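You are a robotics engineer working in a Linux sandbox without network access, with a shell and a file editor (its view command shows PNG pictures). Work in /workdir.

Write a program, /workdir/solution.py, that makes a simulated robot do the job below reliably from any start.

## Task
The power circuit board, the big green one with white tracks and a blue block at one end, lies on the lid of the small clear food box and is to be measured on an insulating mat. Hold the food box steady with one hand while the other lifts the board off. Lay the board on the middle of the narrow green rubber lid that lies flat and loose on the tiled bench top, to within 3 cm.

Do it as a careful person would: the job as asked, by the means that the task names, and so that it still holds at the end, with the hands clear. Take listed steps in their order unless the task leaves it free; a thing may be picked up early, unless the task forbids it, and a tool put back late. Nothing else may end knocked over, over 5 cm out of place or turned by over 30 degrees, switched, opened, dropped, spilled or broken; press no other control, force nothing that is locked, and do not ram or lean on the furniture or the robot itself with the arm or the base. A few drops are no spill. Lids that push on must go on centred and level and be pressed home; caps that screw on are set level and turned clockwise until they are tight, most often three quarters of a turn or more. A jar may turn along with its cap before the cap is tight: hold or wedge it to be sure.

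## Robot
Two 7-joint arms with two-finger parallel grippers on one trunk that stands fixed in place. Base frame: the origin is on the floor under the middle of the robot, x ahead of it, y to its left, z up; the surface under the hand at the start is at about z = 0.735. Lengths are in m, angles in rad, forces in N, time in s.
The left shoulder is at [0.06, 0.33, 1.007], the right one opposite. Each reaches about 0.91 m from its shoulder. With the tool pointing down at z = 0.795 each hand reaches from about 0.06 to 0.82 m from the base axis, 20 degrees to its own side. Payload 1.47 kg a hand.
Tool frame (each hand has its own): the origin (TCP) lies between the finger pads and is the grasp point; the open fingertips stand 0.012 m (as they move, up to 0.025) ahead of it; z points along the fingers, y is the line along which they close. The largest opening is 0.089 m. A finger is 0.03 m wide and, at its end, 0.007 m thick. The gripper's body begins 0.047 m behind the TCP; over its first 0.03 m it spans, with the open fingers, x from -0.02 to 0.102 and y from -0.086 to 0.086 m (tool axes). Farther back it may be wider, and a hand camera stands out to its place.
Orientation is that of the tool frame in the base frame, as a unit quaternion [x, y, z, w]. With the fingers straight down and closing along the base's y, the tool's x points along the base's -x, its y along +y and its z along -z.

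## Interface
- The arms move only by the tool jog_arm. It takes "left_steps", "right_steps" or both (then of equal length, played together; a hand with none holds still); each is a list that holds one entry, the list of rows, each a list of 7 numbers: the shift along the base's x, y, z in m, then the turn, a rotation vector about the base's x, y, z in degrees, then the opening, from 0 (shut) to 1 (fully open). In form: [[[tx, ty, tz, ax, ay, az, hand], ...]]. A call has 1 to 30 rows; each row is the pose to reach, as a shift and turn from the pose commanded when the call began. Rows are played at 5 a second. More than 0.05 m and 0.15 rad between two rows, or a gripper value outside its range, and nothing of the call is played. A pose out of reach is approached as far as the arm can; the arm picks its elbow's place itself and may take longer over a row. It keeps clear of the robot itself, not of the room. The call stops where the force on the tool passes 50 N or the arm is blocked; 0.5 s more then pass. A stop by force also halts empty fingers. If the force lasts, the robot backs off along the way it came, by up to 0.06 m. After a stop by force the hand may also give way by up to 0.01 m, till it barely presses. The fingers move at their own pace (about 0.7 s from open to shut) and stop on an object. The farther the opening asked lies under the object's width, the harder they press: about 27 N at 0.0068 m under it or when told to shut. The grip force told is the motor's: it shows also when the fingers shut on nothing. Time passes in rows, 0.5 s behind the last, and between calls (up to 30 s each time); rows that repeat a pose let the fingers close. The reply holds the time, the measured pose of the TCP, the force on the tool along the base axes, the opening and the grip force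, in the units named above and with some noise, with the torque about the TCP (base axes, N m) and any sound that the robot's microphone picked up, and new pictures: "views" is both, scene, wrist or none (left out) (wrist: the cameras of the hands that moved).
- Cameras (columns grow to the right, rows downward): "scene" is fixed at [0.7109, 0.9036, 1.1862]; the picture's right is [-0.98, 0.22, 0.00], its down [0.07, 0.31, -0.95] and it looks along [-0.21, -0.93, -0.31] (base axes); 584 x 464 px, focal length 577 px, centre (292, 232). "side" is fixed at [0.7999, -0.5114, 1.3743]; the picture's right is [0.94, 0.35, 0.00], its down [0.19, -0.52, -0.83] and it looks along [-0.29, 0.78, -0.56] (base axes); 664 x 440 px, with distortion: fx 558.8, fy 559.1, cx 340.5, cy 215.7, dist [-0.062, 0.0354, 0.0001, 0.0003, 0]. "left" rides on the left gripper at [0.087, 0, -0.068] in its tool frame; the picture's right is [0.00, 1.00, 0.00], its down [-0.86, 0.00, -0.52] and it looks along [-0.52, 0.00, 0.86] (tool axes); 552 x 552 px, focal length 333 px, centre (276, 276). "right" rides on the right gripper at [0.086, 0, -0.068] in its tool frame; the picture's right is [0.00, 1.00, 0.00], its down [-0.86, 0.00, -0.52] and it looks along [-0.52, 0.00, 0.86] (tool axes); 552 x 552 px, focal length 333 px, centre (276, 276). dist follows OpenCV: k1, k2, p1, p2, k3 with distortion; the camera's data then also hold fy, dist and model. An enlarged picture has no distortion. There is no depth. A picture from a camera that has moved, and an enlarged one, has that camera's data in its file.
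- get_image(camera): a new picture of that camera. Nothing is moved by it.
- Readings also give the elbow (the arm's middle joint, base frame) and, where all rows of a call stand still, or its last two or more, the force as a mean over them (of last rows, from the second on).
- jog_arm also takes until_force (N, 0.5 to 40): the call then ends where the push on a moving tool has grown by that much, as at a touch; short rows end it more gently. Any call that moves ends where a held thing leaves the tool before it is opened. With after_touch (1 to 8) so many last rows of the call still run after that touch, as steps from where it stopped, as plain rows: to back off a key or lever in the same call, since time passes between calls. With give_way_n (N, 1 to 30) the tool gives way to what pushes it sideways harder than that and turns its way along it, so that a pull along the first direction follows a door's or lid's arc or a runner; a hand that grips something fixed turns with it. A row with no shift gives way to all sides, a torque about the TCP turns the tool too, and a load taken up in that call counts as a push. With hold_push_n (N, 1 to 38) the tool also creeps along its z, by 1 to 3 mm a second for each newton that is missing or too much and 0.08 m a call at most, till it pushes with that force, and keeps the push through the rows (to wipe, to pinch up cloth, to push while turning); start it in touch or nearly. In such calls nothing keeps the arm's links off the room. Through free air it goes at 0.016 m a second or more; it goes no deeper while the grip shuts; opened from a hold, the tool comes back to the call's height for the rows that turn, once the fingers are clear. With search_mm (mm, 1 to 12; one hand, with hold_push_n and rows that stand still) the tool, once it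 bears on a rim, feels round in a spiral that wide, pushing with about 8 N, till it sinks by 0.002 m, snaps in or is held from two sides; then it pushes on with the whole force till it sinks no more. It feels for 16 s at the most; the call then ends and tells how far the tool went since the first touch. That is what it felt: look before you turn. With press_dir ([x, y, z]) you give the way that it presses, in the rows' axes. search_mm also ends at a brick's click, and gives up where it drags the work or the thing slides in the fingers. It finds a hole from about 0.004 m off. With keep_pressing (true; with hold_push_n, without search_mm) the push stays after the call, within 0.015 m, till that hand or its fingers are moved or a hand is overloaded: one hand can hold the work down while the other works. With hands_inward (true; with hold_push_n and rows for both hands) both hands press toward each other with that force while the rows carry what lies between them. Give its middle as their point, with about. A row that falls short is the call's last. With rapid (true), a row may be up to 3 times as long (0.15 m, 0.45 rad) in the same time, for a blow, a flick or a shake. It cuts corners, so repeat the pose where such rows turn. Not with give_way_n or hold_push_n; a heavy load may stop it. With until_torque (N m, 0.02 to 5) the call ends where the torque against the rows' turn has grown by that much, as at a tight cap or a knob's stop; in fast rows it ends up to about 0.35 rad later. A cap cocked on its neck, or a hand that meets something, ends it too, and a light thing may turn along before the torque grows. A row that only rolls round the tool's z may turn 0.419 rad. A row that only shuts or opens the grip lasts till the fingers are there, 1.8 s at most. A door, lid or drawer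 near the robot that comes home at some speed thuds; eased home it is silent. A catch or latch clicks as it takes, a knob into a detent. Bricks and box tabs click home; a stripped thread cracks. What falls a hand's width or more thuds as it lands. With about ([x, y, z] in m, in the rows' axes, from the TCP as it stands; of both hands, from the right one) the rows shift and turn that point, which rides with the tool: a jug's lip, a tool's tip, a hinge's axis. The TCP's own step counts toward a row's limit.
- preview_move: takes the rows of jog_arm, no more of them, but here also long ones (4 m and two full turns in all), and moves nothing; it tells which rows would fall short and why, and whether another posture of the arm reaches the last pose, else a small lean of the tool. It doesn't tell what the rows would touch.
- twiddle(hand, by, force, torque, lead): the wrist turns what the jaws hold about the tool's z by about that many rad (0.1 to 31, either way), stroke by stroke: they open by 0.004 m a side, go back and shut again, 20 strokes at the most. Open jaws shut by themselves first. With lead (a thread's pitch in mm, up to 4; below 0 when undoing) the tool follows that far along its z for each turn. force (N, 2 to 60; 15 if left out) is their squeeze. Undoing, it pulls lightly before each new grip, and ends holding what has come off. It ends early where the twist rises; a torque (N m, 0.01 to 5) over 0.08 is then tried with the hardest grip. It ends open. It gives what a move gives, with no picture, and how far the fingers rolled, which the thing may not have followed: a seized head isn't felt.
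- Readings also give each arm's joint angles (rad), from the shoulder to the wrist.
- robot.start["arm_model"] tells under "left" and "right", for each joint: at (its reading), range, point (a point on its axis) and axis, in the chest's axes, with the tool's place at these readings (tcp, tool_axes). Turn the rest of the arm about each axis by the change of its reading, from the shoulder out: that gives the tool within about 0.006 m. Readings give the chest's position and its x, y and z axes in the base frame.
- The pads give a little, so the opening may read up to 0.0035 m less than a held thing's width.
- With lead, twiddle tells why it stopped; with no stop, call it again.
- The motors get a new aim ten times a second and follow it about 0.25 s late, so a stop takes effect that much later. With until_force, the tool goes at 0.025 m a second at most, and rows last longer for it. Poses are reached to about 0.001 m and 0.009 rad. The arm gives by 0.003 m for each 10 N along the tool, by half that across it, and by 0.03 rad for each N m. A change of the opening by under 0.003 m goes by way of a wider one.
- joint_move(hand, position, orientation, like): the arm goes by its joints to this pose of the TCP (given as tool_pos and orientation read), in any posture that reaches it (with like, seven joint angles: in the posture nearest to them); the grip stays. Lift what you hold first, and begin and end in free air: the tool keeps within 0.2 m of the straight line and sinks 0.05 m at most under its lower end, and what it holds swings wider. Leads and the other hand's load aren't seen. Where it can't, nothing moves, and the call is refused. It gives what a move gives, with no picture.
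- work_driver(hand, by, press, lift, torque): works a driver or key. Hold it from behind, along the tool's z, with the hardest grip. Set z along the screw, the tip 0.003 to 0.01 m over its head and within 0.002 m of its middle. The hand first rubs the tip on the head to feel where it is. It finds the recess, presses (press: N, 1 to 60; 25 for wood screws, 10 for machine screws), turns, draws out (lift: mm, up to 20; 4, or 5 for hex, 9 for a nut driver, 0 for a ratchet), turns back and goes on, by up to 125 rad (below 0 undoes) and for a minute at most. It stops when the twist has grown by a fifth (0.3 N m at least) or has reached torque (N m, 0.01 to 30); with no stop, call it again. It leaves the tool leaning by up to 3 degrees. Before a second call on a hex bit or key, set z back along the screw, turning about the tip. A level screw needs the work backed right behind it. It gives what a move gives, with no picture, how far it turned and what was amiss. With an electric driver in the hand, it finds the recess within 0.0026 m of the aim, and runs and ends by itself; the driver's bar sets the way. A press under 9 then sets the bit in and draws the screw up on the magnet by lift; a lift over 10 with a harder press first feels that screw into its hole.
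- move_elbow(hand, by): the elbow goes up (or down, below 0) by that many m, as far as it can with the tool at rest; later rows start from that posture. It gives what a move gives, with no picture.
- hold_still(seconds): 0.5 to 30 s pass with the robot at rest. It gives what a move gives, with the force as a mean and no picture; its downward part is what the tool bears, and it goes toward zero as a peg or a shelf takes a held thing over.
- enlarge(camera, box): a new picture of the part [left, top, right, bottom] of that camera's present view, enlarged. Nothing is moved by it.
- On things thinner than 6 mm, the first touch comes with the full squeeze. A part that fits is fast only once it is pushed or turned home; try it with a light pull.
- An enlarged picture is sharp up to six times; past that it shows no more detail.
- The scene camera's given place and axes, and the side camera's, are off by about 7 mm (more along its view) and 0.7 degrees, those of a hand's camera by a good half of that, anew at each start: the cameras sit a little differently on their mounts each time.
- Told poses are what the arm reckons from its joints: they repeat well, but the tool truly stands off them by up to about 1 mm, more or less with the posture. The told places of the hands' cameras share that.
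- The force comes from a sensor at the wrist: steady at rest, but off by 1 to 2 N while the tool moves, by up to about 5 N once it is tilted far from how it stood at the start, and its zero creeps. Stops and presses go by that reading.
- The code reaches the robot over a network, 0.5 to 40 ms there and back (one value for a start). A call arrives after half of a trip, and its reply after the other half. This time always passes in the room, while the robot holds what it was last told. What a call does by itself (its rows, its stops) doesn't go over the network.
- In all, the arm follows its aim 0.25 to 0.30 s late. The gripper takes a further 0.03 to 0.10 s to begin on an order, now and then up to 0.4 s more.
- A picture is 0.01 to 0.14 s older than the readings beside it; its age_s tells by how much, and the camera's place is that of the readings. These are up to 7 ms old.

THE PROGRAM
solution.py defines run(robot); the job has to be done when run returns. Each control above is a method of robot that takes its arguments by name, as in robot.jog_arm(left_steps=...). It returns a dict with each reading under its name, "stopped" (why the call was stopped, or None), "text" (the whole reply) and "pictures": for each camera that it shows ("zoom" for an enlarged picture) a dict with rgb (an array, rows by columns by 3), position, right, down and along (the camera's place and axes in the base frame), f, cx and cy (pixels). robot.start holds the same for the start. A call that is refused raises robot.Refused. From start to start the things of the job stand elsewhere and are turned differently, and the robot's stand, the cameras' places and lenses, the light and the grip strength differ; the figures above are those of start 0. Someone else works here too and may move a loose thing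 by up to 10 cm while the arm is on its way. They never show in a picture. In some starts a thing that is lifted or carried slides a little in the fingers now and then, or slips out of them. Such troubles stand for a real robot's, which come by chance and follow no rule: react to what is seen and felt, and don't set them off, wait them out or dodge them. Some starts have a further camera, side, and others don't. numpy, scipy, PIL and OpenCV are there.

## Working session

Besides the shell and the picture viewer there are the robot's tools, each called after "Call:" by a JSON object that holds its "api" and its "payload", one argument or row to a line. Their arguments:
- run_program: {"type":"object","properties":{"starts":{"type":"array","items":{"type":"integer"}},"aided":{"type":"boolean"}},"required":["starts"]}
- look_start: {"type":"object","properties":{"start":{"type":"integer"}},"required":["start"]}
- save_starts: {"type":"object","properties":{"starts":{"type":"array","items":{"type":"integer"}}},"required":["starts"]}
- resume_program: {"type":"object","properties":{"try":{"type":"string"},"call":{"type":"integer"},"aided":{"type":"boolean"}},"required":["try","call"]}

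Start 0 reads:
time_s: 0.0
left_tool_pos: [0.4932, 0.3449, 1.0177]
left_orientation: [0.0, 1.0, 0.0, 0.0]
left_ft_force: [0.0, 0.0, 0.0]
left_moment: [0.0, 0.0, 0.0]
left_grip_width: 0.0888
left_gripper_force: 0.0
left_joint angles: [-1.539, 0.848, 1.951, 1.997, -0.771, 1.552, -2.546]
left_elbow: [0.1149, 0.5349, 1.2149]
right_tool_pos: [0.3836, -0.0783, 1.0551]
right_orientation: [0.0, 1.0, 0.0, 0.0]
right_ft_force: [0.0, 0.0, 0.0]
right_moment: [0.0, 0.0, 0.0]
right_grip_width: 0.0888
right_gripper_force: 0.1
right_joint angles: [0.744, -0.236, -0.073, 2.035, -0.017, 1.342, -2.464]
right_elbow: [0.0501, -0.3448, 1.3041]
chest position: [-0.0, 0.0001, 1.0068]
chest axes: [[1.0, -0.0002, 0.0], [0.0002, 1.0, 0.0], [0.0, 0.0, 1.0]]
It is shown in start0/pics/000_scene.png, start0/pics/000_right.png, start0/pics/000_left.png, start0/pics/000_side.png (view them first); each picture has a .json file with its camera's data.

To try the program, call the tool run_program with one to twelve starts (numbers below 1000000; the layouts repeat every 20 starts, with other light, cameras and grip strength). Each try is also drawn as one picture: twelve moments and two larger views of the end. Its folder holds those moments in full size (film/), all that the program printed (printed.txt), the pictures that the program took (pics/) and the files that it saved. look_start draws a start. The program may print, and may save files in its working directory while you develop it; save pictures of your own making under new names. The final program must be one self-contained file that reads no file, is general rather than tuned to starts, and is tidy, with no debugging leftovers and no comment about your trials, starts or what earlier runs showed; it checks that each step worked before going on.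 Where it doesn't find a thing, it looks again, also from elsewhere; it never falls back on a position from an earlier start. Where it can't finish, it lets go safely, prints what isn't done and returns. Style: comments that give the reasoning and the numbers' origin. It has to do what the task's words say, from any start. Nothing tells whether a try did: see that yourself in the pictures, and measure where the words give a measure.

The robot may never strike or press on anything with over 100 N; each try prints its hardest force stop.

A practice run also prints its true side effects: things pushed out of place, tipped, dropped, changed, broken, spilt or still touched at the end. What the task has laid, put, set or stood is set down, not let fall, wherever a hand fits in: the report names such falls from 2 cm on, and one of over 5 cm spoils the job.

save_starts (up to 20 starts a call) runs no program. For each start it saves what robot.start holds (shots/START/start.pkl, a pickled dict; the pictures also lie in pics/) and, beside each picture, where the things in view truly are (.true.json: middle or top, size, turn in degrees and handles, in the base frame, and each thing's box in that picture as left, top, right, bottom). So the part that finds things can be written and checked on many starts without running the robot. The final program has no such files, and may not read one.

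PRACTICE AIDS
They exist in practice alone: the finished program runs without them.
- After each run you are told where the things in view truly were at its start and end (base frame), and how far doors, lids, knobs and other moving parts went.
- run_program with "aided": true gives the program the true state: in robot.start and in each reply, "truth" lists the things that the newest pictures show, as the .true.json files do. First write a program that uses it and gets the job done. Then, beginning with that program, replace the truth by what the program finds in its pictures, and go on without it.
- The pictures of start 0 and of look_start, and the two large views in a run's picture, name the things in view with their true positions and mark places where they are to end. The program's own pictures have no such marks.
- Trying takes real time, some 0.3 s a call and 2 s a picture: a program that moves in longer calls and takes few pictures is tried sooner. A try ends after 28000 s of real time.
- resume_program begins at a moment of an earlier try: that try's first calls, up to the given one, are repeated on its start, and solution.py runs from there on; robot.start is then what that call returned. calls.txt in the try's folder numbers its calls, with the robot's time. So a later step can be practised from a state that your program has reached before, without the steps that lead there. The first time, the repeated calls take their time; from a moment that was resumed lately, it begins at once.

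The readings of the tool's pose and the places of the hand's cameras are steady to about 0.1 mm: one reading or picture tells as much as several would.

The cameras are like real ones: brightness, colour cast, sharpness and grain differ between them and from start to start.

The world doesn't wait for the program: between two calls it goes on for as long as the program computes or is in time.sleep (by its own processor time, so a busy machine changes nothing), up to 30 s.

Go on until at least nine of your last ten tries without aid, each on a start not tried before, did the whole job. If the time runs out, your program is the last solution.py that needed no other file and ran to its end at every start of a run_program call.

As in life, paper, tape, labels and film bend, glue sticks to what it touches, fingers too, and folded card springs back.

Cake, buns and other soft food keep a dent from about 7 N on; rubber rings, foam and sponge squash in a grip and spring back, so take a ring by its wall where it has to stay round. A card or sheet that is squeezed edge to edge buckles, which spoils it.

```bash
cd /workdir; ls -laR . | head -60; cat start0/pics/*.json; nproc; python3 -c "import cv2, scipy, numpy; print(cv2.__version__, scipy.__version__, numpy.__version__)"
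```

```text
.:
total 16
drwxr-xr-x  4 agent agent 4096 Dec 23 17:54 .
drwxr-xr-x 22 root  root  4096 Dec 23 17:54 ..
drwxr-xr-x  2 agent agent 4096 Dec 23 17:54 pics
drwxr-xr-x  3 agent agent 4096 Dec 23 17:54 start0

./pics:
total 8
drwxr-xr-x 2 agent agent 4096 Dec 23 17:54 .
drwxr-xr-x 4 agent agent 4096 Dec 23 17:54 ..

./start0:
total 12
drwxr-xr-x 3 agent agent 4096 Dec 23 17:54 .
drwxr-xr-x 4 agent agent 4096 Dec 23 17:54 ..
drwxr-xr-x 2 agent agent 4096 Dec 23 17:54 pics

./start0/pics:
total 1908
drwxr-xr-x 2 agent agent   4096 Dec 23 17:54 .
drwxr-xr-x 3 agent agent   4096 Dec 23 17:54 ..
-rw-r--r-- 1 agent agent    193 Jan  1  1970 000_left.json
-rw-r--r-- 1 agent agent 464736 Jan  1  1970 000_left.png
-rw-r--r-- 1 agent agent    195 Jan  1  1970 000_right.json
-rw-r--r-- 1 agent agent 487362 Jan  1  1970 000_right.png
-rw-r--r-- 1 agent agent    197 Jan  1  1970 000_scene.json
-rw-r--r-- 1 agent agent 431302 Jan  1  1970 000_scene.png
-rw-r--r-- 1 agent agent    273 Jan  1  1970 000_side.json
-rw-r--r-- 1 agent agent 539158 Jan  1  1970 000_side.png
{"position": [0.4061, 0.3437, 1.0862], "right": [0.0005, 1.0, 0.0002], "down": [0.8554, -0.0005, 0.518], "along": [0.518, -0.0001, -0.8554], "f": 332.7, "cx": 276.0, "cy": 276.0, "age_s": 0.05}{"position": [0.2962, -0.078, 1.1232], "right": [0.0002, 1.0, 0.0003], "down": [0.8558, -0.0003, 0.5172], "along": [0.5172, 0.0001, -0.8558], "f": 332.7, "cx": 276.0, "cy": 276.0, "age_s": 0.051}{"position": [0.7109, 0.9036, 1.1862], "right": [-0.9752, 0.2212, 0.0], "down": [0.0693, 0.3053, -0.9497], "along": [-0.2101, -0.9262, -0.3131], "f": 577.2, "cx": 292.0, "cy": 232.0, "age_s": 0.11}{"position": [0.7999, -0.5114, 1.3743], "right": [0.9376, 0.3476, 0.0], "down": [0.1936, -0.5223, -0.8305], "along": [-0.2887, 0.7787, -0.557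], "f": 558.8, "cx": 340.5, "cy": 215.7, "fy": 559.1, "dist": [-0.062, 0.0354, 0.0001, 0.0003, 0], "model": "radial", "age_s": 0.08}2
4.12.0 1.16.1 2.3.5
```

View /workdir/start0/pics/000_scene.png

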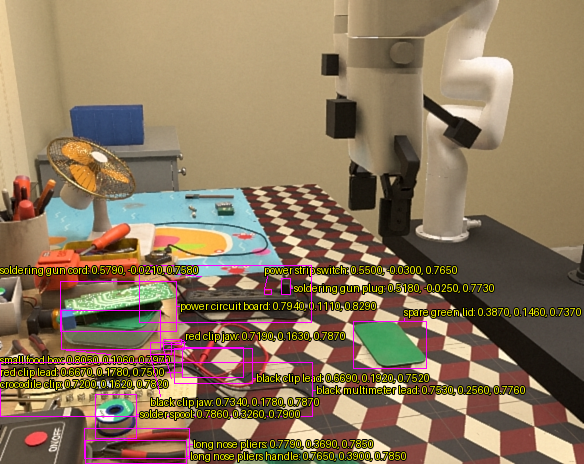

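View /workdir/start0/pics/000_right.png

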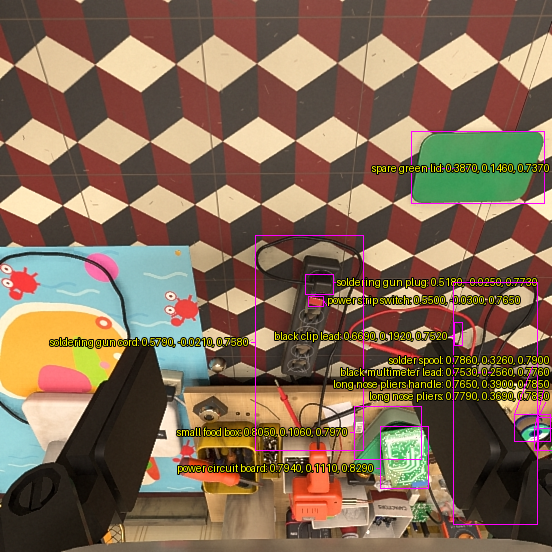

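View /workdir/start0/pics/000_left.png

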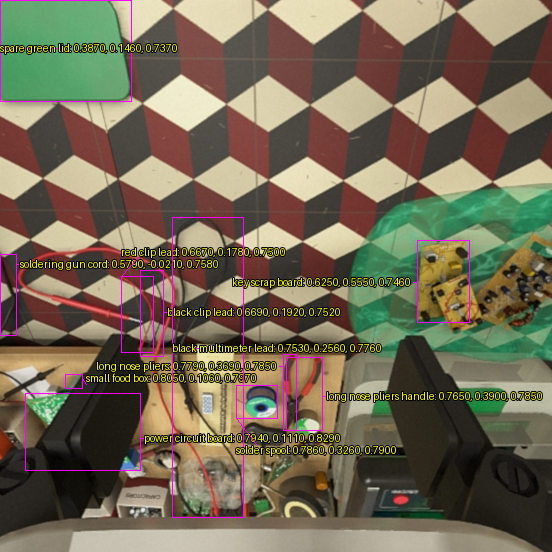

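View /workdir/start0/pics/000_side.png

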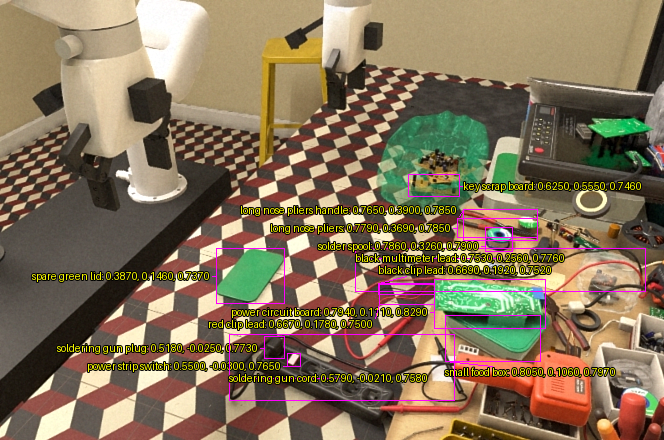

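Call:
{"api": "save_starts", "payload": {
  "starts": [0,1,2,3,4,5,6,7,8,9,10,11,12,13,14,15,16,17,18,19]
}}

```text
shots/0: start.pkl, pics/000_scene.true.json, pics/000_right.true.json, pics/000_left.true.json, pics/000_side.true.json
shots/1: start.pkl, pics/000_scene.true.json, pics/000_right.true.json, pics/000_left.true.json, pics/000_side.true.json
shots/2: start.pkl, pics/000_scene.true.json, pics/000_right.true.json, pics/000_left.true.json, pics/000_side.true.json
shots/3: start.pkl, pics/000_scene.true.json, pics/000_right.true.json, pics/000_left.true.json, pics/000_side.true.json
shots/4: start.pkl, pics/000_scene.true.json, pics/000_right.true.json, pics/000_left.true.json, pics/000_side.true.json
shots/5: start.pkl, pics/000_scene.true.json, pics/000_right.true.json, pics/000_left.true.json, pics/000_side.true.json
shots/6: start.pkl, pics/000_scene.true.json, pics/000_right.true.json, pics/000_left.true.json, pics/000_side.true.json
shots/7: start.pkl, pics/000_scene.true.json, pics/000_right.true.json, pics/000_left.true.json, pics/000_side.true.json
shots/8: start.pkl, pics/000_scene.true.json, pics/000_right.true.json, pics/000_left.true.json, pics/000_side.true.json
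shots/9: start.pkl, pics/000_scene.true.json, pics/000_right.true.json, pics/000_left.true.json, pics/000_side.true.json
shots/10: start.pkl, pics/000_scene.true.json, pics/000_right.true.json, pics/000_left.true.json, pics/000_side.true.json
shots/11: start.pkl, pics/000_scene.true.json, pics/000_right.true.json, pics/000_left.true.json, pics/000_side.true.json
shots/12: start.pkl, pics/000_scene.true.json, pics/000_right.true.json, pics/000_left.true.json, pics/000_side.true.json
shots/13: start.pkl, pics/000_scene.true.json, pics/000_right.true.json, pics/000_left.true.json, pics/000_side.true.json
shots/14: start.pkl, pics/000_scene.true.json, pics/000_right.true.json, pics/000_left.true.json, pics/000_side.true.json
shots/15: start.pkl, pics/000_scene.true.json, pics/000_right.true.json, pics/000_left.true.json, pics/000_side.true.json
shots/16: start.pkl, pics/000_scene.true.json, pics/000_right.true.json, pics/000_left.true.json, pics/000_side.true.json
shots/17: start.pkl, pics/000_scene.true.json, pics/000_right.true.json, pics/000_left.true.json, pics/000_side.true.json
shots/18: start.pkl, pics/000_scene.true.json, pics/000_right.true.json, pics/000_left.true.json, pics/000_side.true.json
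shots/19: start.pkl, pics/000_scene.true.json, pics/000_right.true.json, pics/000_left.true.json, pics/000_side.true.json
```

```bash
cd /workdir; ls shots/0 shots/0/pics; cat shots/0/pics/000_right.true.json | python3 -m json.tool | head -150; python3 -c "
import pickle
s=pickle.load(open('shots/0/start.pkl','rb'))
for k,v in s.items():
    if k=='pictures':
        for c,p in v.items(): print(c,{a:(b if a!='rgb' else b.shape) for a,b in p.items()})
    else: print(k,v)
"
```

```text
shots/0:
pics
start.pkl

shots/0/pics:
000_left.json
000_left.png
000_left.true.json
000_right.json
000_right.png
000_right.true.json
000_scene.json
000_scene.png
000_scene.true.json
000_side.json
000_side.png
000_side.true.json
{
    "time_s": 0.0,
    "things": [
        {
            "name": "small food box",
            "centre": [
                0.805,
                0.106,
                0.797
            ],
            "size": [
                0.09,
                0.126,
                0.034
            ],
            "yaw": -112.0,
            "tilt": 0,
            "foot_top_z": [
                0.78,
                0.814
            ],
            "box": [
                354,
                406,
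                421,
                459
            ]
        },
        {
            "name": "power circuit board",
            "centre": [
                0.794,
                0.111,
                0.829
            ],
            "size": [
                0.065,
                0.156,
                0.022
            ],
            "yaw": -77.0,
            "tilt": 0,
            "foot_top_z": [
                0.818,
                0.84
            ],
            "box": [
                380,
                426,
                428,
                488
            ]
        },
        {
            "name": "spare green lid",
            "centre": [
                0.387,
                0.146,
                0.737
            ],
            "size": [
                0.135,
                0.078,
                0.005
            ],
            "yaw": -89.0,
            "tilt": 0,
            "foot_top_z": [
                0.735,
                0.74
            ],
            "box": [
                411,
                131,
                544,
                203
            ]
        },
        {
            "name": "soldering gun plug",
            "centre": [
                0.518,
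                -0.025,
                0.773
            ],
            "size": [
                0.024,
                0.016,
                0.022
            ],
            "yaw": -99.0,
            "tilt": 0,
            "foot_top_z": [
                0.762,
                0.784
            ],
            "box": [
                305,
                274,
                333,
                294
            ]
        },
        {
            "name": "power strip switch",
            "centre": [
                0.55,
                -0.03,
                0.765
            ],
            "moves": "turns",
            "axis": [
                0.99,
                -0.16,
                0.0
            ],
            "pivot": [
                0.55,
                -0.03,
                0.763
            ],
            "now": 12.0,
            "shut_open": [
                -12.0,
                12.0
            ],
            "box": [
                308,
                296,
                323,
                306
            ]
        },
        {
            "name": "black clip lead",
            "centre": [
                0.669,
                0.192,
                0.752
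            ],
            "corners": [
                [
                    0.719,
                    0.175,
                    0.782
                ],
                [
                    0.619,
                    0.192,
                    0.738
stopped None
text time_s: 0.0
left_tool_pos: [0.4932, 0.3449, 1.0177]
left_orientation: [0.0, 1.0, 0.0, 0.0]
left_ft_force: [0.0, 0.0, 0.0]
left_moment: [0.0, 0.0, 0.0]
left_grip_width: 0.0888
left_gripper_force: 0.0
left_joint angles: [-1.539, 0.848, 1.951, 1.997, -0.771, 1.552, -2.546]
left_elbow: [0.1149, 0.5349, 1.2149]
right_tool_pos: [0.3836, -0.0783, 1.0551]
right_orientation: [0.0, 1.0, 0.0, 0.0]
right_ft_force: [0.0, 0.0, 0.0]
right_moment: [0.0, 0.0, 0.0]
right_grip_width: 0.0888
right_gripper_force: 0.1
right_joint angles: [0.744, -0.236, -0.073, 2.035, -0.017, 1.342, -2.464]
right_elbow: [0.0501, -0.3448, 1.3041]
chest position: [-0.0, 0.0001, 1.0068]
chest axes: [[1.0, -0.0002, 0.0], [0.0002, 1.0, 0.0], [0.0, 0.0, 1.0]]
time_s 0.0
left_tool_pos [0.4932, 0.3449, 1.0177]
left_orientation [0.0, 1.0, 0.0, 0.0]
left_ft_force [0.0, 0.0, 0.0]
left_moment [0.0, 0.0, 0.0]
left_grip_width 0.0888
left_gripper_force 0.0
left_joint angles [-1.539, 0.848, 1.951, 1.997, -0.771, 1.552, -2.546]
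left_elbow [0.1149, 0.5349, 1.2149]
right_tool_pos [0.3836, -0.0783, 1.0551]
right_orientation [0.0, 1.0, 0.0, 0.0]
right_ft_force [0.0, 0.0, 0.0]
right_moment [0.0, 0.0, 0.0]
right_grip_width 0.0888
right_gripper_force 0.1
right_joint angles [0.744, -0.236, -0.073, 2.035, -0.017, 1.342, -2.464]
right_elbow [0.0501, -0.3448, 1.3041]
chest position [-0.0, 0.0001, 1.0068]
chest axes [[1.0, -0.0002, 0.0], [0.0002, 1.0, 0.0], [0.0, 0.0, 1.0]]
scene {'position': array([0.7109, 0.9036, 1.1862]), 'right': array([-0.9752,  0.2212,  0.    ]), 'down': array([ 0.0693,  0.3053, -0.9497]), 'along': array([-0.2101, -0.9262, -0.3131]), 'f': 577.2, 'cx': 292.0, 'cy': 232.0, 'age_s': 0.11, 'rgb': (464, 584, 3)}
right {'position': array([ 0.2962, -0.078 ,  1.1232]), 'right': array([2.e-04, 1.e+00, 3.e-04]), 'down': array([ 8.558e-01, -3.000e-04,  5.172e-01]), 'along': array([ 5.172e-01,  1.000e-04, -8.558e-01]), 'f': 332.7, 'cx': 276.0, 'cy': 276.0, 'age_s': 0.051, 'rgb': (552, 552, 3)}
left {'position': array([0.4061, 0.3437, 1.0862]), 'right': array([5.e-04, 1.e+00, 2.e-04]), 'down': array([ 8.554e-01, -5.000e-04,  5.180e-01]), 'along': array([ 5.180e-01, -1.000e-04, -8.554e-01]), 'f': 332.7, 'cx': 276.0, 'cy': 276.0, 'age_s': 0.05, 'rgb': (552, 552, 3)}
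side {'position': array([ 0.7999, -0.5114,  1.3743]), 'right': array([0.9376, 0.3476, 0.    ]), 'down': array([ 0.1936, -0.5223, -0.8305]), 'along': array([-0.2887,  0.7787, -0.557 ]), 'f': 558.8, 'cx': 340.5, 'cy': 215.7, 'fy': 559.1, 'dist': array([-0.062 ,  0.0354,  0.0001,  0.0003,  0.    ]), 'model': 'radial', 'age_s': 0.08, 'rgb': (440, 664, 3)}
arm_model {'left': {'at': [-1.53903, 0.8484, 1.9518, 1.99666, -0.77074, 1.55125, -2.54696], 'range': [[-3.05433, 3.05433], [-2.02458, 2.05949], [-3.05433, 3.05433], [-0.05236, 3.15905], [-3.05433, 3.05433], [-1.65806, 3.10669], [-3.05433, 3.05433]], 'point': [[0.06, 0.33, 0.0], [0.06, 0.33, 0.0], [0.067, 0.5497, 0.1937], [0.1153, 0.5353, 0.2084], [0.43, 0.3874, 0.2574], [0.43, 0.3874, 0.2574], [0.493, 0.3448, 0.1605]], 'axis': [[0.0, 0.0, -1.0], [-0.9995, 0.0317, 0.0], [-0.0238, -0.7498, -0.6612], [0.3911, 0.6017, -0.6964], [-0.828, 0.5604, 0.0191], [0.5605, 0.8282, 0.0002], [-0.0004, 0.0001, 1.0]], 'slides': [False, False, False, False, False, False, False], 'tcp': [0.4931, 0.3448, 0.0107], 'tool_axes': [[-1.0, 0.0004, -0.0004], [0.0004, 1.0, -0.0001], [0.0004, -0.0001, -1.0]]}, 'right': {'at': [0.74403, -0.23544, -0.07348, 2.0347, -0.01728, 1.34233, -2.46493], 'range': [[-3.05433, 3.05433], [-2.02458, 2.05949], [-3.05433, 3.05433], [-0.05236, 3.15905], [-3.05433, 3.05433], [-1.65806, 3.10669], [-3.05433, 3.05433]], 'point': [[0.06, -0.33, 0.0], [0.06, -0.33, 0.0], [0.0097, -0.3763, 0.2849], [0.0498, -0.3446, 0.2971], [0.3245, -0.1259, 0.2948], [0.3245, -0.1259, 0.2948], [0.3837, -0.0783, 0.1978]], 'axis': [[0.0, 0.0, 1.0], [-0.6772, 0.7358, 0.0], [-0.1716, -0.158, 0.9724], [-0.6228, 0.7822, 0.0171], [0.7594, 0.6097, -0.227], [-0.626, 0.7798, 0.0003], [-0.0006, -0.0001, -1.0]], 'slides': [False, False, False, False, False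, False, False], 'tcp': [0.3836, -0.0783, 0.048], 'tool_axes': [[-1.0, 0.0002, 0.0006], [0.0002, 1.0, -0.0001], [-0.0006, -0.0001, -1.0]]}}
```

```bash
cd /workdir; cat > tab.py <<'E'
import json,glob,pickle,sys,os,numpy as np
for s in sorted(int(x) for x in os.listdir('shots')):
    T={}
    for f in glob.glob(f'shots/{s}/pics/*.true.json'):
        for t in json.load(open(f))['things']: T[t['name']]=t
    st=pickle.load(open(f'shots/{s}/start.pkl','rb'))
    print(s,list(st['pictures']),'L',st['left_tool_pos'],'R',st['right_tool_pos'],st['chest position'], np.round(st['pictures']['scene']['position'],2))
    for n in ['small food box','power circuit board','spare green lid']:
        t=T.get(n)
        if t: print('    ',n,t['centre'],t['size'],t['yaw'],t['tilt'],t['foot_top_z'])
    print('    ',[n for n in T if n not in ['small food box','power circuit board','spare green lid']])
E
python3 tab.py; python3 - <<'E'
import json,glob
T={}
for f in glob.glob('/workdir/shots/0/pics/*.true.json'):
    for t in json.load(open(f))['things']: T[t['name']]=t
for t in T.values(): print(t)
E
```

```text
0 ['scene', 'right', 'left', 'side'] L [0.4932, 0.3449, 1.0177] R [0.3836, -0.0783, 1.0551] [-0.0, 0.0001, 1.0068] [0.71 0.9  1.19]
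     small food box [0.805, 0.106, 0.797] [0.09, 0.126, 0.034] -112.0 0 [0.78, 0.814]
     power circuit board [0.794, 0.111, 0.829] [0.065, 0.156, 0.022] -77.0 0 [0.818, 0.84]
     spare green lid [0.387, 0.146, 0.737] [0.135, 0.078, 0.005] -89.0 0 [0.735, 0.74]
     ['soldering gun plug', 'power strip switch', 'black clip lead', 'long nose pliers', 'soldering gun cord', 'red clip lead', 'long nose pliers handle', 'black multimeter lead', 'key scrap board', 'red clip jaw', 'crocodile clip', 'solder spool', 'black clip jaw']
1 ['scene', 'right', 'left', 'side'] L [0.4789, 0.2649, 1.0125] R [0.3859, -0.0701, 1.0555] [0.0, -0.0, 1.0072] [0.93 1.16 1.35]
     small food box [0.855, 0.056, 0.797] [0.09, 0.126, 0.034] -112.0 0 [0.78, 0.814]
     power circuit board [0.844, 0.061, 0.829] [0.065, 0.156, 0.022] -77.0 0 [0.818, 0.84]
     spare green lid [0.496, 0.272, 0.737] [0.135, 0.078, 0.005] 4.0 0 [0.735, 0.74]
     ['soldering gun plug', 'power strip switch', 'black clip lead', 'red clip lead', 'soldering gun cord', 'red clip jaw', 'crocodile clip', 'power strip', 'black clip jaw', 'black multimeter lead', 'long nose pliers', 'key scrap board']
2 ['scene', 'right', 'left', 'side'] L [0.4593, 0.2798, 1.0484] R [0.4447, -0.1308, 1.0139] [0.0001, 0.0, 1.0071] [0.75 0.83 1.09]
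     small food box [0.805, 0.056, 0.797] [0.09, 0.126, 0.034] -112.0 0 [0.78, 0.814]
     power circuit board [0.794, 0.061, 0.829] [0.065, 0.156, 0.022] -77.0 0 [0.818, 0.84]
     spare green lid [0.472, 0.11, 0.737] [0.135, 0.078, 0.005] -7.0 0 [0.735, 0.74]
     ['soldering gun plug', 'power strip switch', 'soldering gun cord', 'power strip', 'steel cap', 'steel wire', 'red analogue probe', 'thermostat', 'black clip lead', 'red clip lead', 'red multimeter probe', 'black analogue probe', 'red clip jaw']
3 ['scene', 'right', 'left', 'side'] L [0.3914, 0.2468, 1.0928] R [0.461, -0.0441, 1.0072] [-0.0001, 0.0, 1.0068] [ 0.9  -0.59  1.12]
     small food box [0.855, 0.106, 0.797] [0.09, 0.126, 0.034] -112.0 0 [0.78, 0.814]
     power circuit board [0.844, 0.111, 0.829] [0.065, 0.156, 0.022] -77.0 0 [0.818, 0.84]
     spare green lid [0.483, 0.245, 0.737] [0.135, 0.078, 0.005] -78.0 0 [0.735, 0.74]
     ['soldering gun plug', 'power strip switch', 'soldering gun cord', 'power strip', 'red multimeter probe', 'red analogue probe', 'steel wire', 'steel cap', 'thermostat', 'black analogue probe', 'red clip lead', 'paper scrap', 'red clip jaw']
4 ['scene', 'right', 'left', 'side'] L [0.4064, 0.2214, 1.0603] R [0.4544, -0.0877, 1.0517] [0.0001, 0.0001, 1.007] [0.89 1.19 1.22]
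     small food box [0.805, 0.056, 0.797] [0.09, 0.126, 0.034] -112.0 0 [0.78, 0.814]
     power circuit board [0.794, 0.061, 0.829] [0.065, 0.156, 0.022] -77.0 0 [0.818, 0.84]
     spare green lid [0.365, 0.212, 0.737] [0.135, 0.078, 0.005] -166.0 0 [0.735, 0.74]
     ['soldering gun plug', 'power strip switch', 'soldering gun cord', 'power strip', 'red analogue probe', 'red multimeter probe', 'steel wire', 'black analogue probe', 'black clip lead', 'steel cap', 'red clip lead', 'thermostat', 'paper scrap']
5 ['scene', 'right', 'left', 'side'] L [0.4363, 0.3078, 1.0359] R [0.3784, -0.1012, 1.0809] [0.0001, -0.0001, 1.0069] [0.98 0.8  1.1 ]
     small food box [0.855, 0.056, 0.797] [0.09, 0.126, 0.034] -112.0 0 [0.78, 0.814]
     power circuit board [0.844, 0.061, 0.829] [0.065, 0.156, 0.022] -77.0 0 [0.818, 0.84]
     spare green lid [0.511, 0.233, 0.737] [0.135, 0.078, 0.005] -145.0 0 [0.735, 0.74]
     ['soldering gun plug', 'power strip switch', 'soldering gun cord', 'key scrap board', 'power strip', 'black clip lead', 'red clip lead', 'yellow scrap board']
6 ['scene', 'right', 'left', 'side'] L [0.3489, 0.1783, 1.0988] R [0.4403, -0.1438, 1.0425] [0.0001, 0.0002, 1.007] [0.56 0.76 1.22]
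     small food box [0.855, 0.056, 0.797] [0.09, 0.126, 0.034] -112.0 0 [0.78, 0.814]
     power circuit board [0.844, 0.061, 0.829] [0.065, 0.156, 0.022] -77.0 0 [0.818, 0.84]
     spare green lid [0.488, 0.116, 0.737] [0.135, 0.078, 0.005] 172.0 0 [0.735, 0.74]
     ['soldering gun plug', 'power strip switch', 'soldering gun cord', 'power strip', 'steel cap', 'steel wire', 'red analogue probe', 'thermostat']
7 ['scene', 'right', 'left', 'side'] L [0.3824, 0.2604, 1.0601] R [0.3737, -0.1171, 1.0882] [-0.0001, 0.0, 1.0071] [0.95 0.8  1.17]
     small food box [0.805, 0.056, 0.797] [0.09, 0.126, 0.034] -112.0 0 [0.78, 0.814]
     power circuit board [0.794, 0.061, 0.829] [0.065, 0.156, 0.022] -77.0 0 [0.818, 0.84]
     spare green lid [0.383, 0.268, 0.737] [0.135, 0.078, 0.005] 126.0 0 [0.735, 0.74]
     ['soldering gun plug', 'power strip switch', 'soldering gun cord', 'power strip', 'black clip lead', 'red clip lead']
8 ['scene', 'right', 'left', 'side'] L [0.4057, 0.222, 1.0929] R [0.3746, -0.1122, 1.0641] [0.0001, 0.0, 1.007] [0.77 0.85 1.16]
     small food box [0.805, 0.056, 0.797] [0.09, 0.126, 0.034] -112.0 0 [0.78, 0.814]
     power circuit board [0.794, 0.061, 0.829] [0.065, 0.156, 0.022] -77.0 0 [0.818, 0.84]
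     spare green lid [0.32, 0.17, 0.737] [0.135, 0.078, 0.005] -45.0 0 [0.735, 0.74]
     ['soldering gun plug', 'power strip switch', 'soldering gun cord', 'power strip', 'black clip lead', 'red clip lead']
9 ['scene', 'right', 'left', 'side'] L [0.3972, 0.2385, 1.061] R [0.4475, -0.1164, 1.0028] [-0.0001, 0.0001, 1.007] [0.88 0.82 1.05]
     small food box [0.855, 0.056, 0.797] [0.09, 0.126, 0.034] -112.0 0 [0.78, 0.814]
     power circuit board [0.844, 0.061, 0.829] [0.065, 0.156, 0.022] -77.0 0 [0.818, 0.84]
     spare green lid [0.434, 0.089, 0.737] [0.135, 0.078, 0.005] 49.0 0 [0.735, 0.74]
     ['soldering gun plug', 'power strip switch', 'soldering gun cord', 'power strip', 'steel cap', 'red multimeter probe', 'red analogue probe', 'steel wire', 'thermostat', 'black analogue probe', 'paper scrap', 'fan plug', 'red clip lead']
10 ['scene', 'right', 'left', 'side'] L [0.3835, 0.2599, 1.0994] R [0.3835, -0.0812, 1.0808] [0.0002, -0.0, 1.0071] [ 0.35 -0.65  1.24]
     small food box [0.805, 0.056, 0.797] [0.09, 0.126, 0.034] -112.0 0 [0.78, 0.814]
     power circuit board [0.794, 0.061, 0.829] [0.065, 0.156, 0.022] -77.0 0 [0.818, 0.84]
     spare green lid [0.37, 0.287, 0.737] [0.135, 0.078, 0.005] 152.0 0 [0.735, 0.74]
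     ['soldering gun plug', 'power strip switch', 'soldering gun cord', 'power strip']
11 ['scene', 'right', 'left', 'side'] L [0.4045, 0.2256, 1.061] R [0.433, -0.1648, 1.0186] [0.0, 0.0, 1.007] [0.16 0.74 1.2 ]
     small food box [0.855, 0.006, 0.797] [0.09, 0.126, 0.034] -112.0 0 [0.78, 0.814]
     power circuit board [0.844, 0.011, 0.829] [0.065, 0.156, 0.022] -77.0 0 [0.818, 0.84]
     spare green lid [0.409, 0.041, 0.737] [0.135, 0.078, 0.005] -48.0 0 [0.735, 0.74]
     ['soldering gun plug', 'power strip switch', 'soldering gun cord', 'power strip', 'red multimeter probe', 'steel cap', 'red analogue probe', 'steel wire', 'thermostat']
12 ['scene', 'right', 'left', 'side'] L [0.4385, 0.2894, 1.0239] R [0.3819, -0.0862, 1.0808] [-0.0, -0.0001, 1.0069] [0.91 0.86 1.06]
     small food box [0.855, 0.006, 0.797] [0.09, 0.126, 0.034] -112.0 0 [0.78, 0.814]
     power circuit board [0.844, 0.011, 0.829] [0.065, 0.156, 0.022] -77.0 0 [0.818, 0.84]
     spare green lid [0.503, 0.18, 0.737] [0.135, 0.078, 0.005] 104.0 0 [0.735, 0.74]
     ['soldering gun plug', 'power strip switch', 'key scrap board', 'soldering gun cord', 'yellow scrap board', 'green carrier bag', 'power strip', 'black clip lead', 'red clip lead', 'long nose pliers handle', 'long nose pliers']
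13 ['scene', 'right', 'left', 'side'] L [0.3848, 0.2571, 1.0703] R [0.434, -0.1617, 1.0123] [-0.0, -0.0002, 1.007] [0.86 0.79 1.04]
     small food box [0.805, 0.056, 0.797] [0.09, 0.126, 0.034] -112.0 0 [0.78, 0.814]
     power circuit board [0.794, 0.061, 0.829] [0.065, 0.156, 0.022] -77.0 0 [0.818, 0.84]
     spare green lid [0.4, 0.137, 0.737] [0.135, 0.078, 0.005] -90.0 0 [0.735, 0.74]
     ['soldering gun plug', 'power strip switch', 'soldering gun cord', 'power strip', 'steel cap', 'thermostat', 'steel wire', 'red analogue probe', 'fan plug', 'red multimeter probe', 'socket block', 'black analogue probe', 'screw']
14 ['scene', 'right', 'left', 'side'] L [0.5074, 0.2881, 1.0051] R [0.3853, -0.0683, 1.0528] [0.0001, -0.0001, 1.0071] [ 0.46 -1.    1.17]
     small food box [0.805, 0.056, 0.797] [0.09, 0.126, 0.034] -112.0 0 [0.78, 0.814]
     power circuit board [0.794, 0.061, 0.829] [0.065, 0.156, 0.022] -77.0 0 [0.818, 0.84]
     spare green lid [0.46, 0.276, 0.737] [0.135, 0.078, 0.005] -71.0 0 [0.735, 0.74]
     ['soldering gun plug', 'power strip switch', 'black clip lead', 'long nose pliers', 'red clip lead', 'long nose pliers handle', 'black multimeter lead', 'red clip jaw', 'crocodile clip', 'solder spool', 'soldering gun cord', 'black clip jaw', 'black multimeter probe']
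15 ['scene', 'right', 'left', 'side'] L [0.4085, 0.2173, 1.0245] R [0.435, -0.1595, 1.0578] [0.0001, -0.0002, 1.0071] [ 0.04 -0.68  1.08]
     small food box [0.805, 0.056, 0.797] [0.09, 0.126, 0.034] -112.0 0 [0.78, 0.814]
     power circuit board [0.794, 0.061, 0.829] [0.065, 0.156, 0.022] -77.0 0 [0.818, 0.84]
     spare green lid [0.341, 0.084, 0.737] [0.135, 0.078, 0.005] -30.0 0 [0.735, 0.74]
     ['soldering gun plug', 'power strip switch', 'soldering gun cord', 'power strip', 'black clip lead', 'red clip lead', 'red clip jaw', 'crocodile clip', 'steel cap', 'black clip jaw', 'thermostat', 'steel wire']
16 ['scene', 'right', 'left', 'side'] L [0.4285, 0.3183, 1.054] R [0.3794, -0.0951, 1.0705] [0.0, 0.0, 1.007] [0.96 0.8  1.05]
     small food box [0.805, 0.106, 0.797] [0.09, 0.126, 0.034] -112.0 0 [0.78, 0.814]
     power circuit board [0.794, 0.111, 0.829] [0.065, 0.156, 0.022] -77.0 0 [0.818, 0.84]
     spare green lid [0.398, 0.187, 0.737] [0.135, 0.078, 0.005] -159.0 0 [0.735, 0.74]
     ['soldering gun plug', 'power strip switch', 'soldering gun cord', 'power strip', 'black clip lead', 'red clip lead', 'red clip jaw', 'crocodile clip', 'black clip jaw', 'black multimeter lead', 'long nose pliers', 'key scrap board']
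17 ['scene', 'right', 'left', 'side'] L [0.4268, 0.2922, 1.0247] R [0.3877, -0.0509, 1.0656] [-0.0001, 0.0, 1.0069] [0.29 0.85 1.22]
     small food box [0.805, 0.056, 0.797] [0.09, 0.126, 0.034] -112.0 0 [0.78, 0.814]
     power circuit board [0.794, 0.061, 0.829] [0.065, 0.156, 0.022] -77.0 0 [0.818, 0.84]
     spare green lid [0.471, 0.264, 0.737] [0.135, 0.078, 0.005] 98.0 0 [0.735, 0.74]
     ['soldering gun plug', 'power strip switch', 'soldering gun cord', 'power strip', 'black clip lead', 'red clip lead', 'key scrap board', 'long nose pliers', 'red clip jaw', 'crocodile clip', 'long nose pliers handle', 'black multimeter lead', 'yellow scrap board']
18 ['scene', 'right', 'left', 'side'] L [0.3921, 0.2453, 1.0504] R [0.4475, -0.117, 0.992] [0.0001, -0.0, 1.0071] [0.71 0.88 1.16]
     small food box [0.805, 0.056, 0.797] [0.09, 0.126, 0.034] -112.0 0 [0.78, 0.814]
     power circuit board [0.794, 0.061, 0.829] [0.065, 0.156, 0.022] -77.0 0 [0.818, 0.84]
     spare green lid [0.296, 0.183, 0.737] [0.135, 0.078, 0.005] -132.0 0 [0.735, 0.74]
     ['soldering gun plug', 'power strip switch', 'soldering gun cord', 'power strip', 'red analogue probe', 'steel wire', 'steel cap', 'red multimeter probe', 'thermostat', 'black analogue probe', 'paper scrap', 'fan plug', 'screw']
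19 ['scene', 'right', 'left', 'side'] L [0.4092, 0.2165, 1.0297] R [0.455, -0.0852, 1.0058] [0.0001, -0.0001, 1.007] [0.68 0.87 1.17]
     small food box [0.805, 0.056, 0.797] [0.09, 0.126, 0.034] -112.0 0 [0.78, 0.814]
     power circuit board [0.794, 0.061, 0.829] [0.065, 0.156, 0.022] -77.0 0 [0.818, 0.84]
     spare green lid [0.34, 0.172, 0.737] [0.135, 0.078, 0.005] -169.0 0 [0.735, 0.74]
     ['soldering gun plug', 'power strip switch', 'soldering gun cord', 'power strip', 'red multimeter probe', 'red analogue probe', 'steel wire', 'steel cap', 'black analogue probe', 'black clip lead', 'paper scrap', 'thermostat', 'red clip lead']
{'name': 'small food box', 'centre': [0.805, 0.106, 0.797], 'size': [0.09, 0.126, 0.034], 'yaw': -112.0, 'tilt': 0, 'foot_top_z': [0.78, 0.814], 'box': [65, 374, 82, 388]}
{'name': 'power circuit board', 'centre': [0.794, 0.111, 0.829], 'size': [0.065, 0.156, 0.022], 'yaw': -77.0, 'tilt': 0, 'foot_top_z': [0.818, 0.84], 'box': [25, 393, 140, 470]}
{'name': 'spare green lid', 'centre': [0.387, 0.146, 0.737], 'size': [0.135, 0.078, 0.005], 'yaw': -89.0, 'tilt': 0, 'foot_top_z': [0.735, 0.74], 'box': [0, 0, 131, 101]}
{'name': 'soldering gun plug', 'centre': [0.518, -0.025, 0.773], 'size': [0.024, 0.016, 0.022], 'yaw': -99.0, 'tilt': 0, 'foot_top_z': [0.762, 0.784]}
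{'name': 'power strip switch', 'centre': [0.55, -0.03, 0.765], 'moves': 'turns', 'axis': [0.99, -0.16, 0.0], 'pivot': [0.55, -0.03, 0.763], 'now': 12.0, 'shut_open': [-12.0, 12.0]}
{'name': 'black clip lead', 'centre': [0.669, 0.192, 0.752], 'corners': [[0.719, 0.175, 0.782], [0.619, 0.192, 0.738], [0.612, 0.183, 0.736], [0.719, 0.175, 0.782]], 'top_z': 0.782, 'box': [140, 270, 163, 356]}
{'name': 'long nose pliers', 'centre': [0.779, 0.369, 0.785], 'size': [0.035, 0.143, 0.012], 'yaw': -98.0, 'tilt': 0, 'foot_top_z': [0.779, 0.791], 'box': [283, 354, 296, 430]}
{'name': 'soldering gun cord', 'centre': [0.579, -0.021, 0.758], 'corners': [[0.769, -0.022, 0.833], [0.769, -0.022, 0.833], [0.488, 0.017, 0.738], [0.489, -0.106, 0.744]], 'top_z': 0.834, 'box': [0, 254, 16, 335]}
{'name': 'red clip lead', 'centre': [0.667, 0.178, 0.75], 'corners': [[0.708, 0.172, 0.782], [0.704, 0.176, 0.783], [0.625, 0.163, 0.738], [0.621, 0.155, 0.736]], 'top_z': 0.783, 'box': [121, 276, 153, 352]}
{'name': 'long nose pliers handle', 'centre': [0.765, 0.39, 0.785], 'moves': 'turns', 'axis': [0.0, 0.0, -1.0], 'pivot': [0.801, 0.374, 0.78], 'now': 0.0, 'shut_open': [0.0, 32.0], 'box': [286, 357, 322, 430]}
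{'name': 'black multimeter lead', 'centre': [0.753, 0.256, 0.776], 'corners': [[1.02, 0.266, 0.803], [1.01, 0.284, 0.822], [0.547, 0.275, 0.737], [0.557, 0.239, 0.737]], 'top_z': 0.841, 'box': [172, 217, 243, 517]}
{'name': 'key scrap board', 'centre': [0.625, 0.555, 0.746], 'size': [0.05, 0.11, 0.018], 'yaw': -80.0, 'tilt': 0, 'foot_top_z': [0.737, 0.754], 'box': [417, 240, 469, 322]}
{'name': 'red clip jaw', 'centre': [0.719, 0.163, 0.787], 'handles': [[0.712, 0.168, 0.791]], 'moves': 'turns', 'axis': [-0.64, -0.77, 0.0], 'pivot': [0.72, 0.162, 0.784], 'now': -0.0, 'shut_open': [0.0, 28.0]}
{'name': 'crocodile clip', 'centre': [0.72, 0.162, 0.782], 'size': [0.033, 0.008, 0.004], 'yaw': -40.0, 'tilt': 0, 'foot_top_z': [0.78, 0.783]}
{'name': 'solder spool', 'centre': [0.786, 0.326, 0.79], 'size': [0.051, 0.045, 0.02], 'yaw': -70.0, 'tilt': 0, 'foot_top_z': [0.78, 0.8], 'box': [236, 385, 277, 418]}
{'name': 'black clip jaw', 'centre': [0.734, 0.178, 0.787], 'handles': [[0.725, 0.176, 0.791]], 'moves': 'turns', 'axis': [0.17, -0.98, 0.0], 'pivot': [0.735, 0.178, 0.784], 'now': -0.0, 'shut_open': [0.0, 28.0]}
```

```bash
cd /workdir; mkdir -p v; cat > mont.py <<'E'
import pickle,sys,numpy as np,cv2
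def load(s): return pickle.load(open(f'shots/{s}/start.pkl','rb'))
def mont(ims,cols):
    h=max(i.shape[0] for i in ims);w=max(i.shape[1] for i in ims)
    rows=(len(ims)+cols-1)//cols
    M=np.zeros((rows*h,cols*w,3),np.uint8)
    for k,i in enumerate(ims):
        r,c=divmod(k,cols);M[r*h:r*h+i.shape[0],c*w:c*w+i.shape[1]]=i
    return M
if __name__=='__main__':
    for cam in ['right','left','side','scene']:
        ims=[load(s)['pictures'][cam]['rgb'] for s in [0,1,2,3,4,5]]
        cv2.imwrite(f'v/m_{cam}.png',mont(ims,3)[...,::-1])
E
python3 mont.py
```

```text
(no output)
```

View /workdir/v/m_side.png

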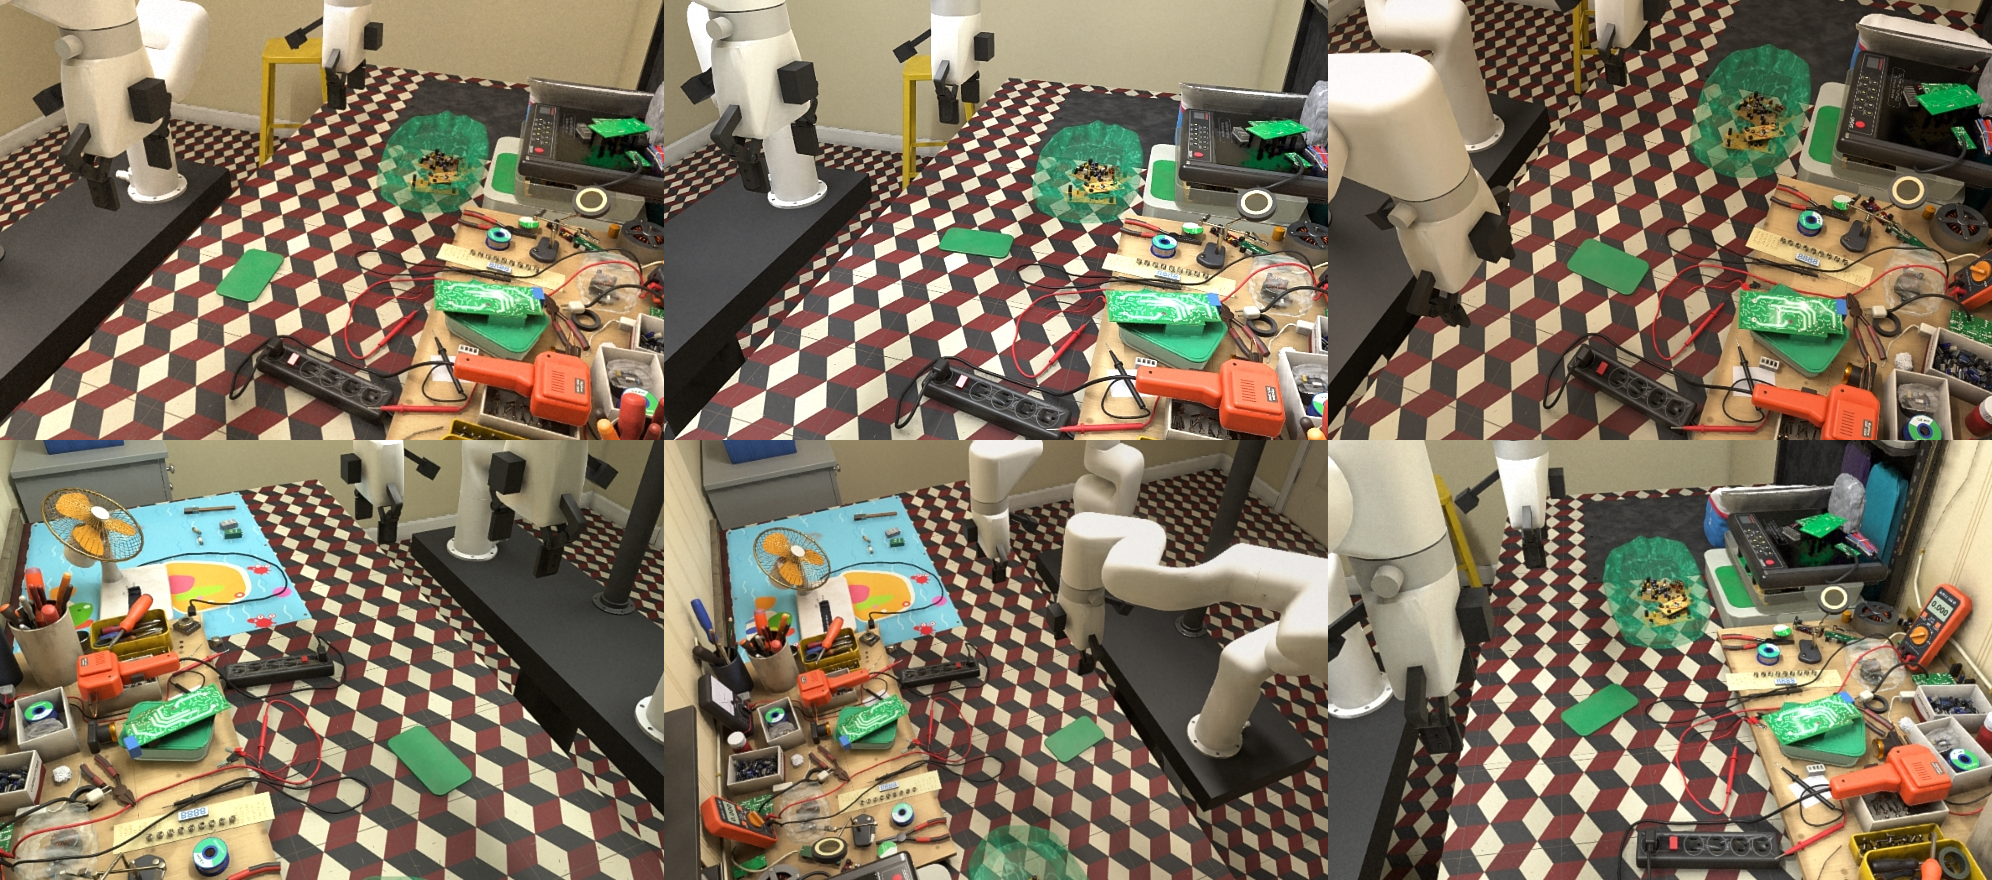

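View /workdir/v/m_right.png

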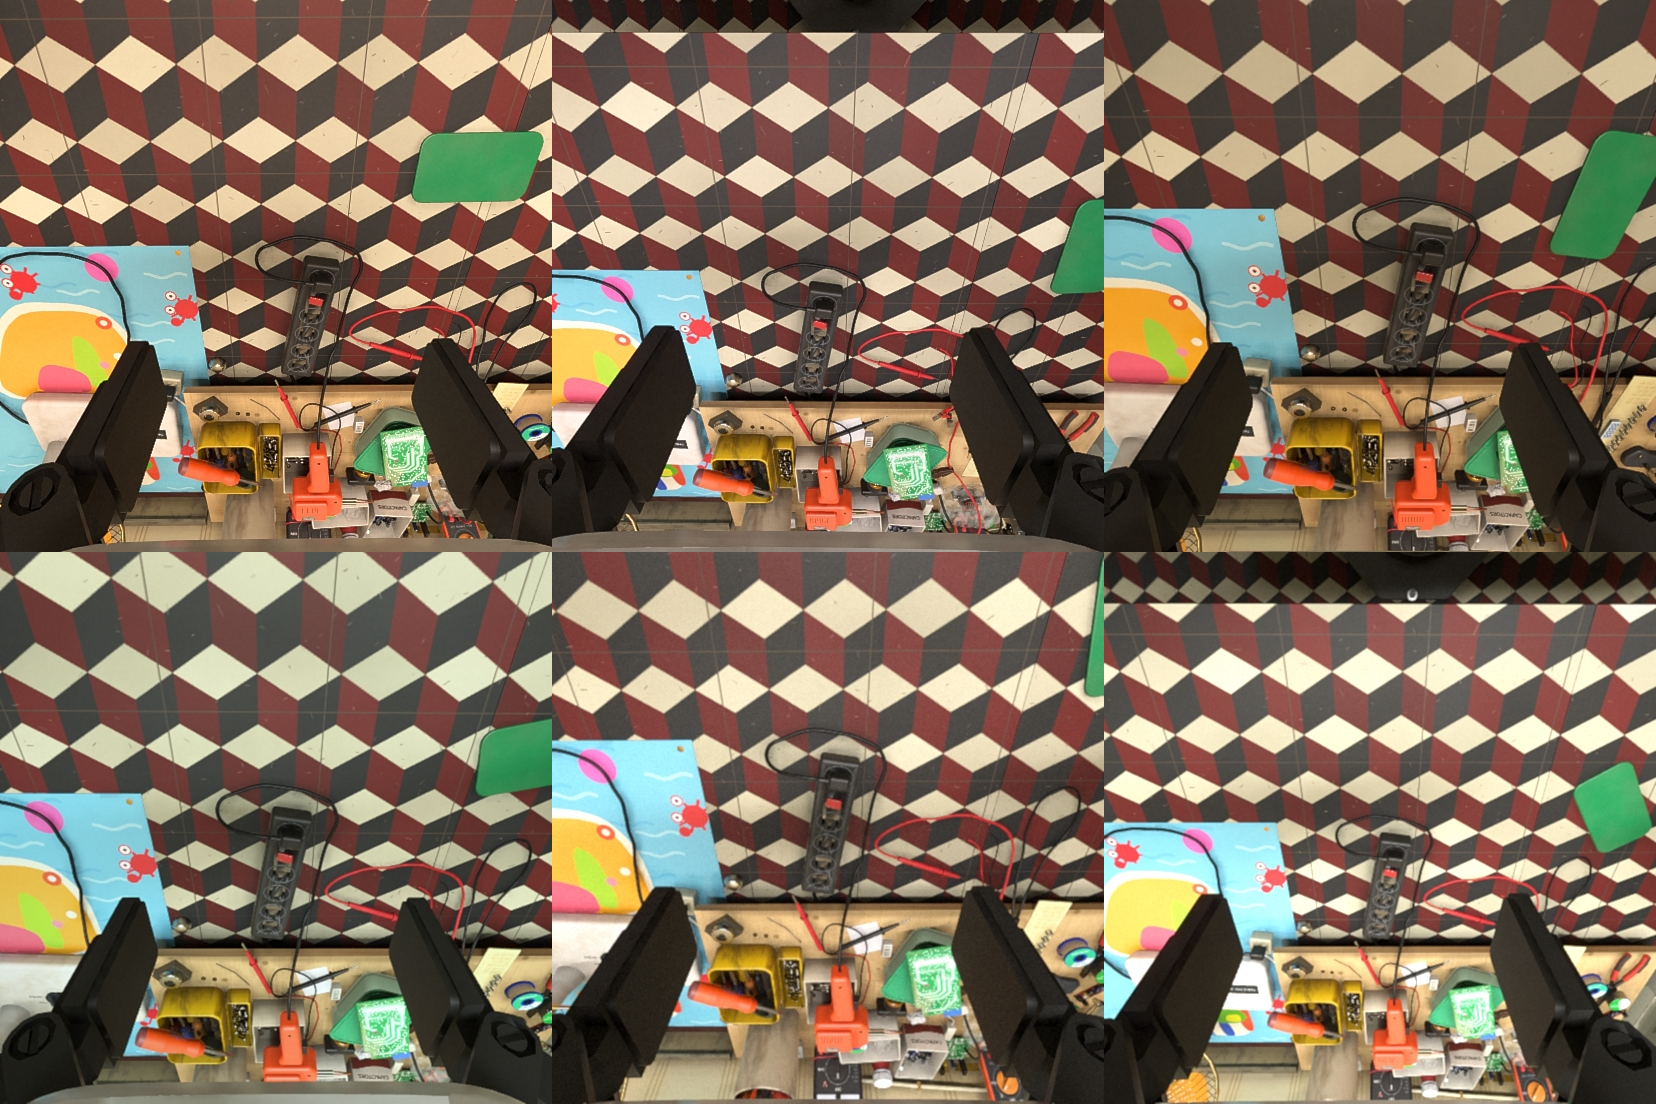

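```bash
cd /workdir; cat > solution.py <<'E'
import numpy as np, pickle
from scipy.spatial.transform import Rotation as Rot
def frame(az, pitch, roll=0):
    # z along az (deg) and pitched down; camera (tool +x) on top at roll 0
    a,p=np.radians([az,pitch])
    z=np.array([np.cos(a)*np.cos(p),np.sin(a)*np.cos(p),-np.sin(p)])
    x=np.array([np.cos(a)*np.sin(p),np.sin(a)*np.sin(p),np.cos(p)])
    R=np.c_[x,np.cross(z,x),z]
    return R@Rot.from_euler('z',roll,degrees=True).as_matrix()
def run(robot):
    T={t['name']:t for t in robot.start['truth']}
    print(type(robot.start['truth']), list(T))
    b=np.array(T['power circuit board']['centre'])
    out=[]
    def snap(cam,box=None):
        r=robot.get_image(camera=cam) if box is None else robot.enlarge(camera=cam,box=box)
        out.append(r); print([t['name'] for t in r.get('truth',[])]); return r
    snap('scene',[300,20,500,250]); snap('side',[20,20,240,230]); snap('side',[410,260,580,380]); snap('scene',[40,260,200,370])
    for hand,p,R in [('left',b+[-0.12,0.10,0.12],frame(-35,40)),('left',b+[-0.13,0.12,0.04],frame(-40,20,180)),('left',b+[-0.05,0.03,0.10],frame(-20,45)),('left',b+[-0.3,0.25,0.2],frame(-20,60)),
                     ('right',b+[-0.14,-0.05,0.12],frame(20,40)),('right',b+[-0.13,-0.03,0.06],frame(13,25,180)),('right',b+[-0.12,-0.12,0.08],frame(40,30,180))]:
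        try:
            r=robot.joint_move(hand=hand,position=list(p),orientation=list(Rot.from_matrix(R).as_quat()))
            print(r['text'])
            snap(hand); snap('side')
        except robot.Refused as e: print('refused',e)
    pickle.dump(out,open('out.pkl','wb'))
E
```

```text
(no output)
```

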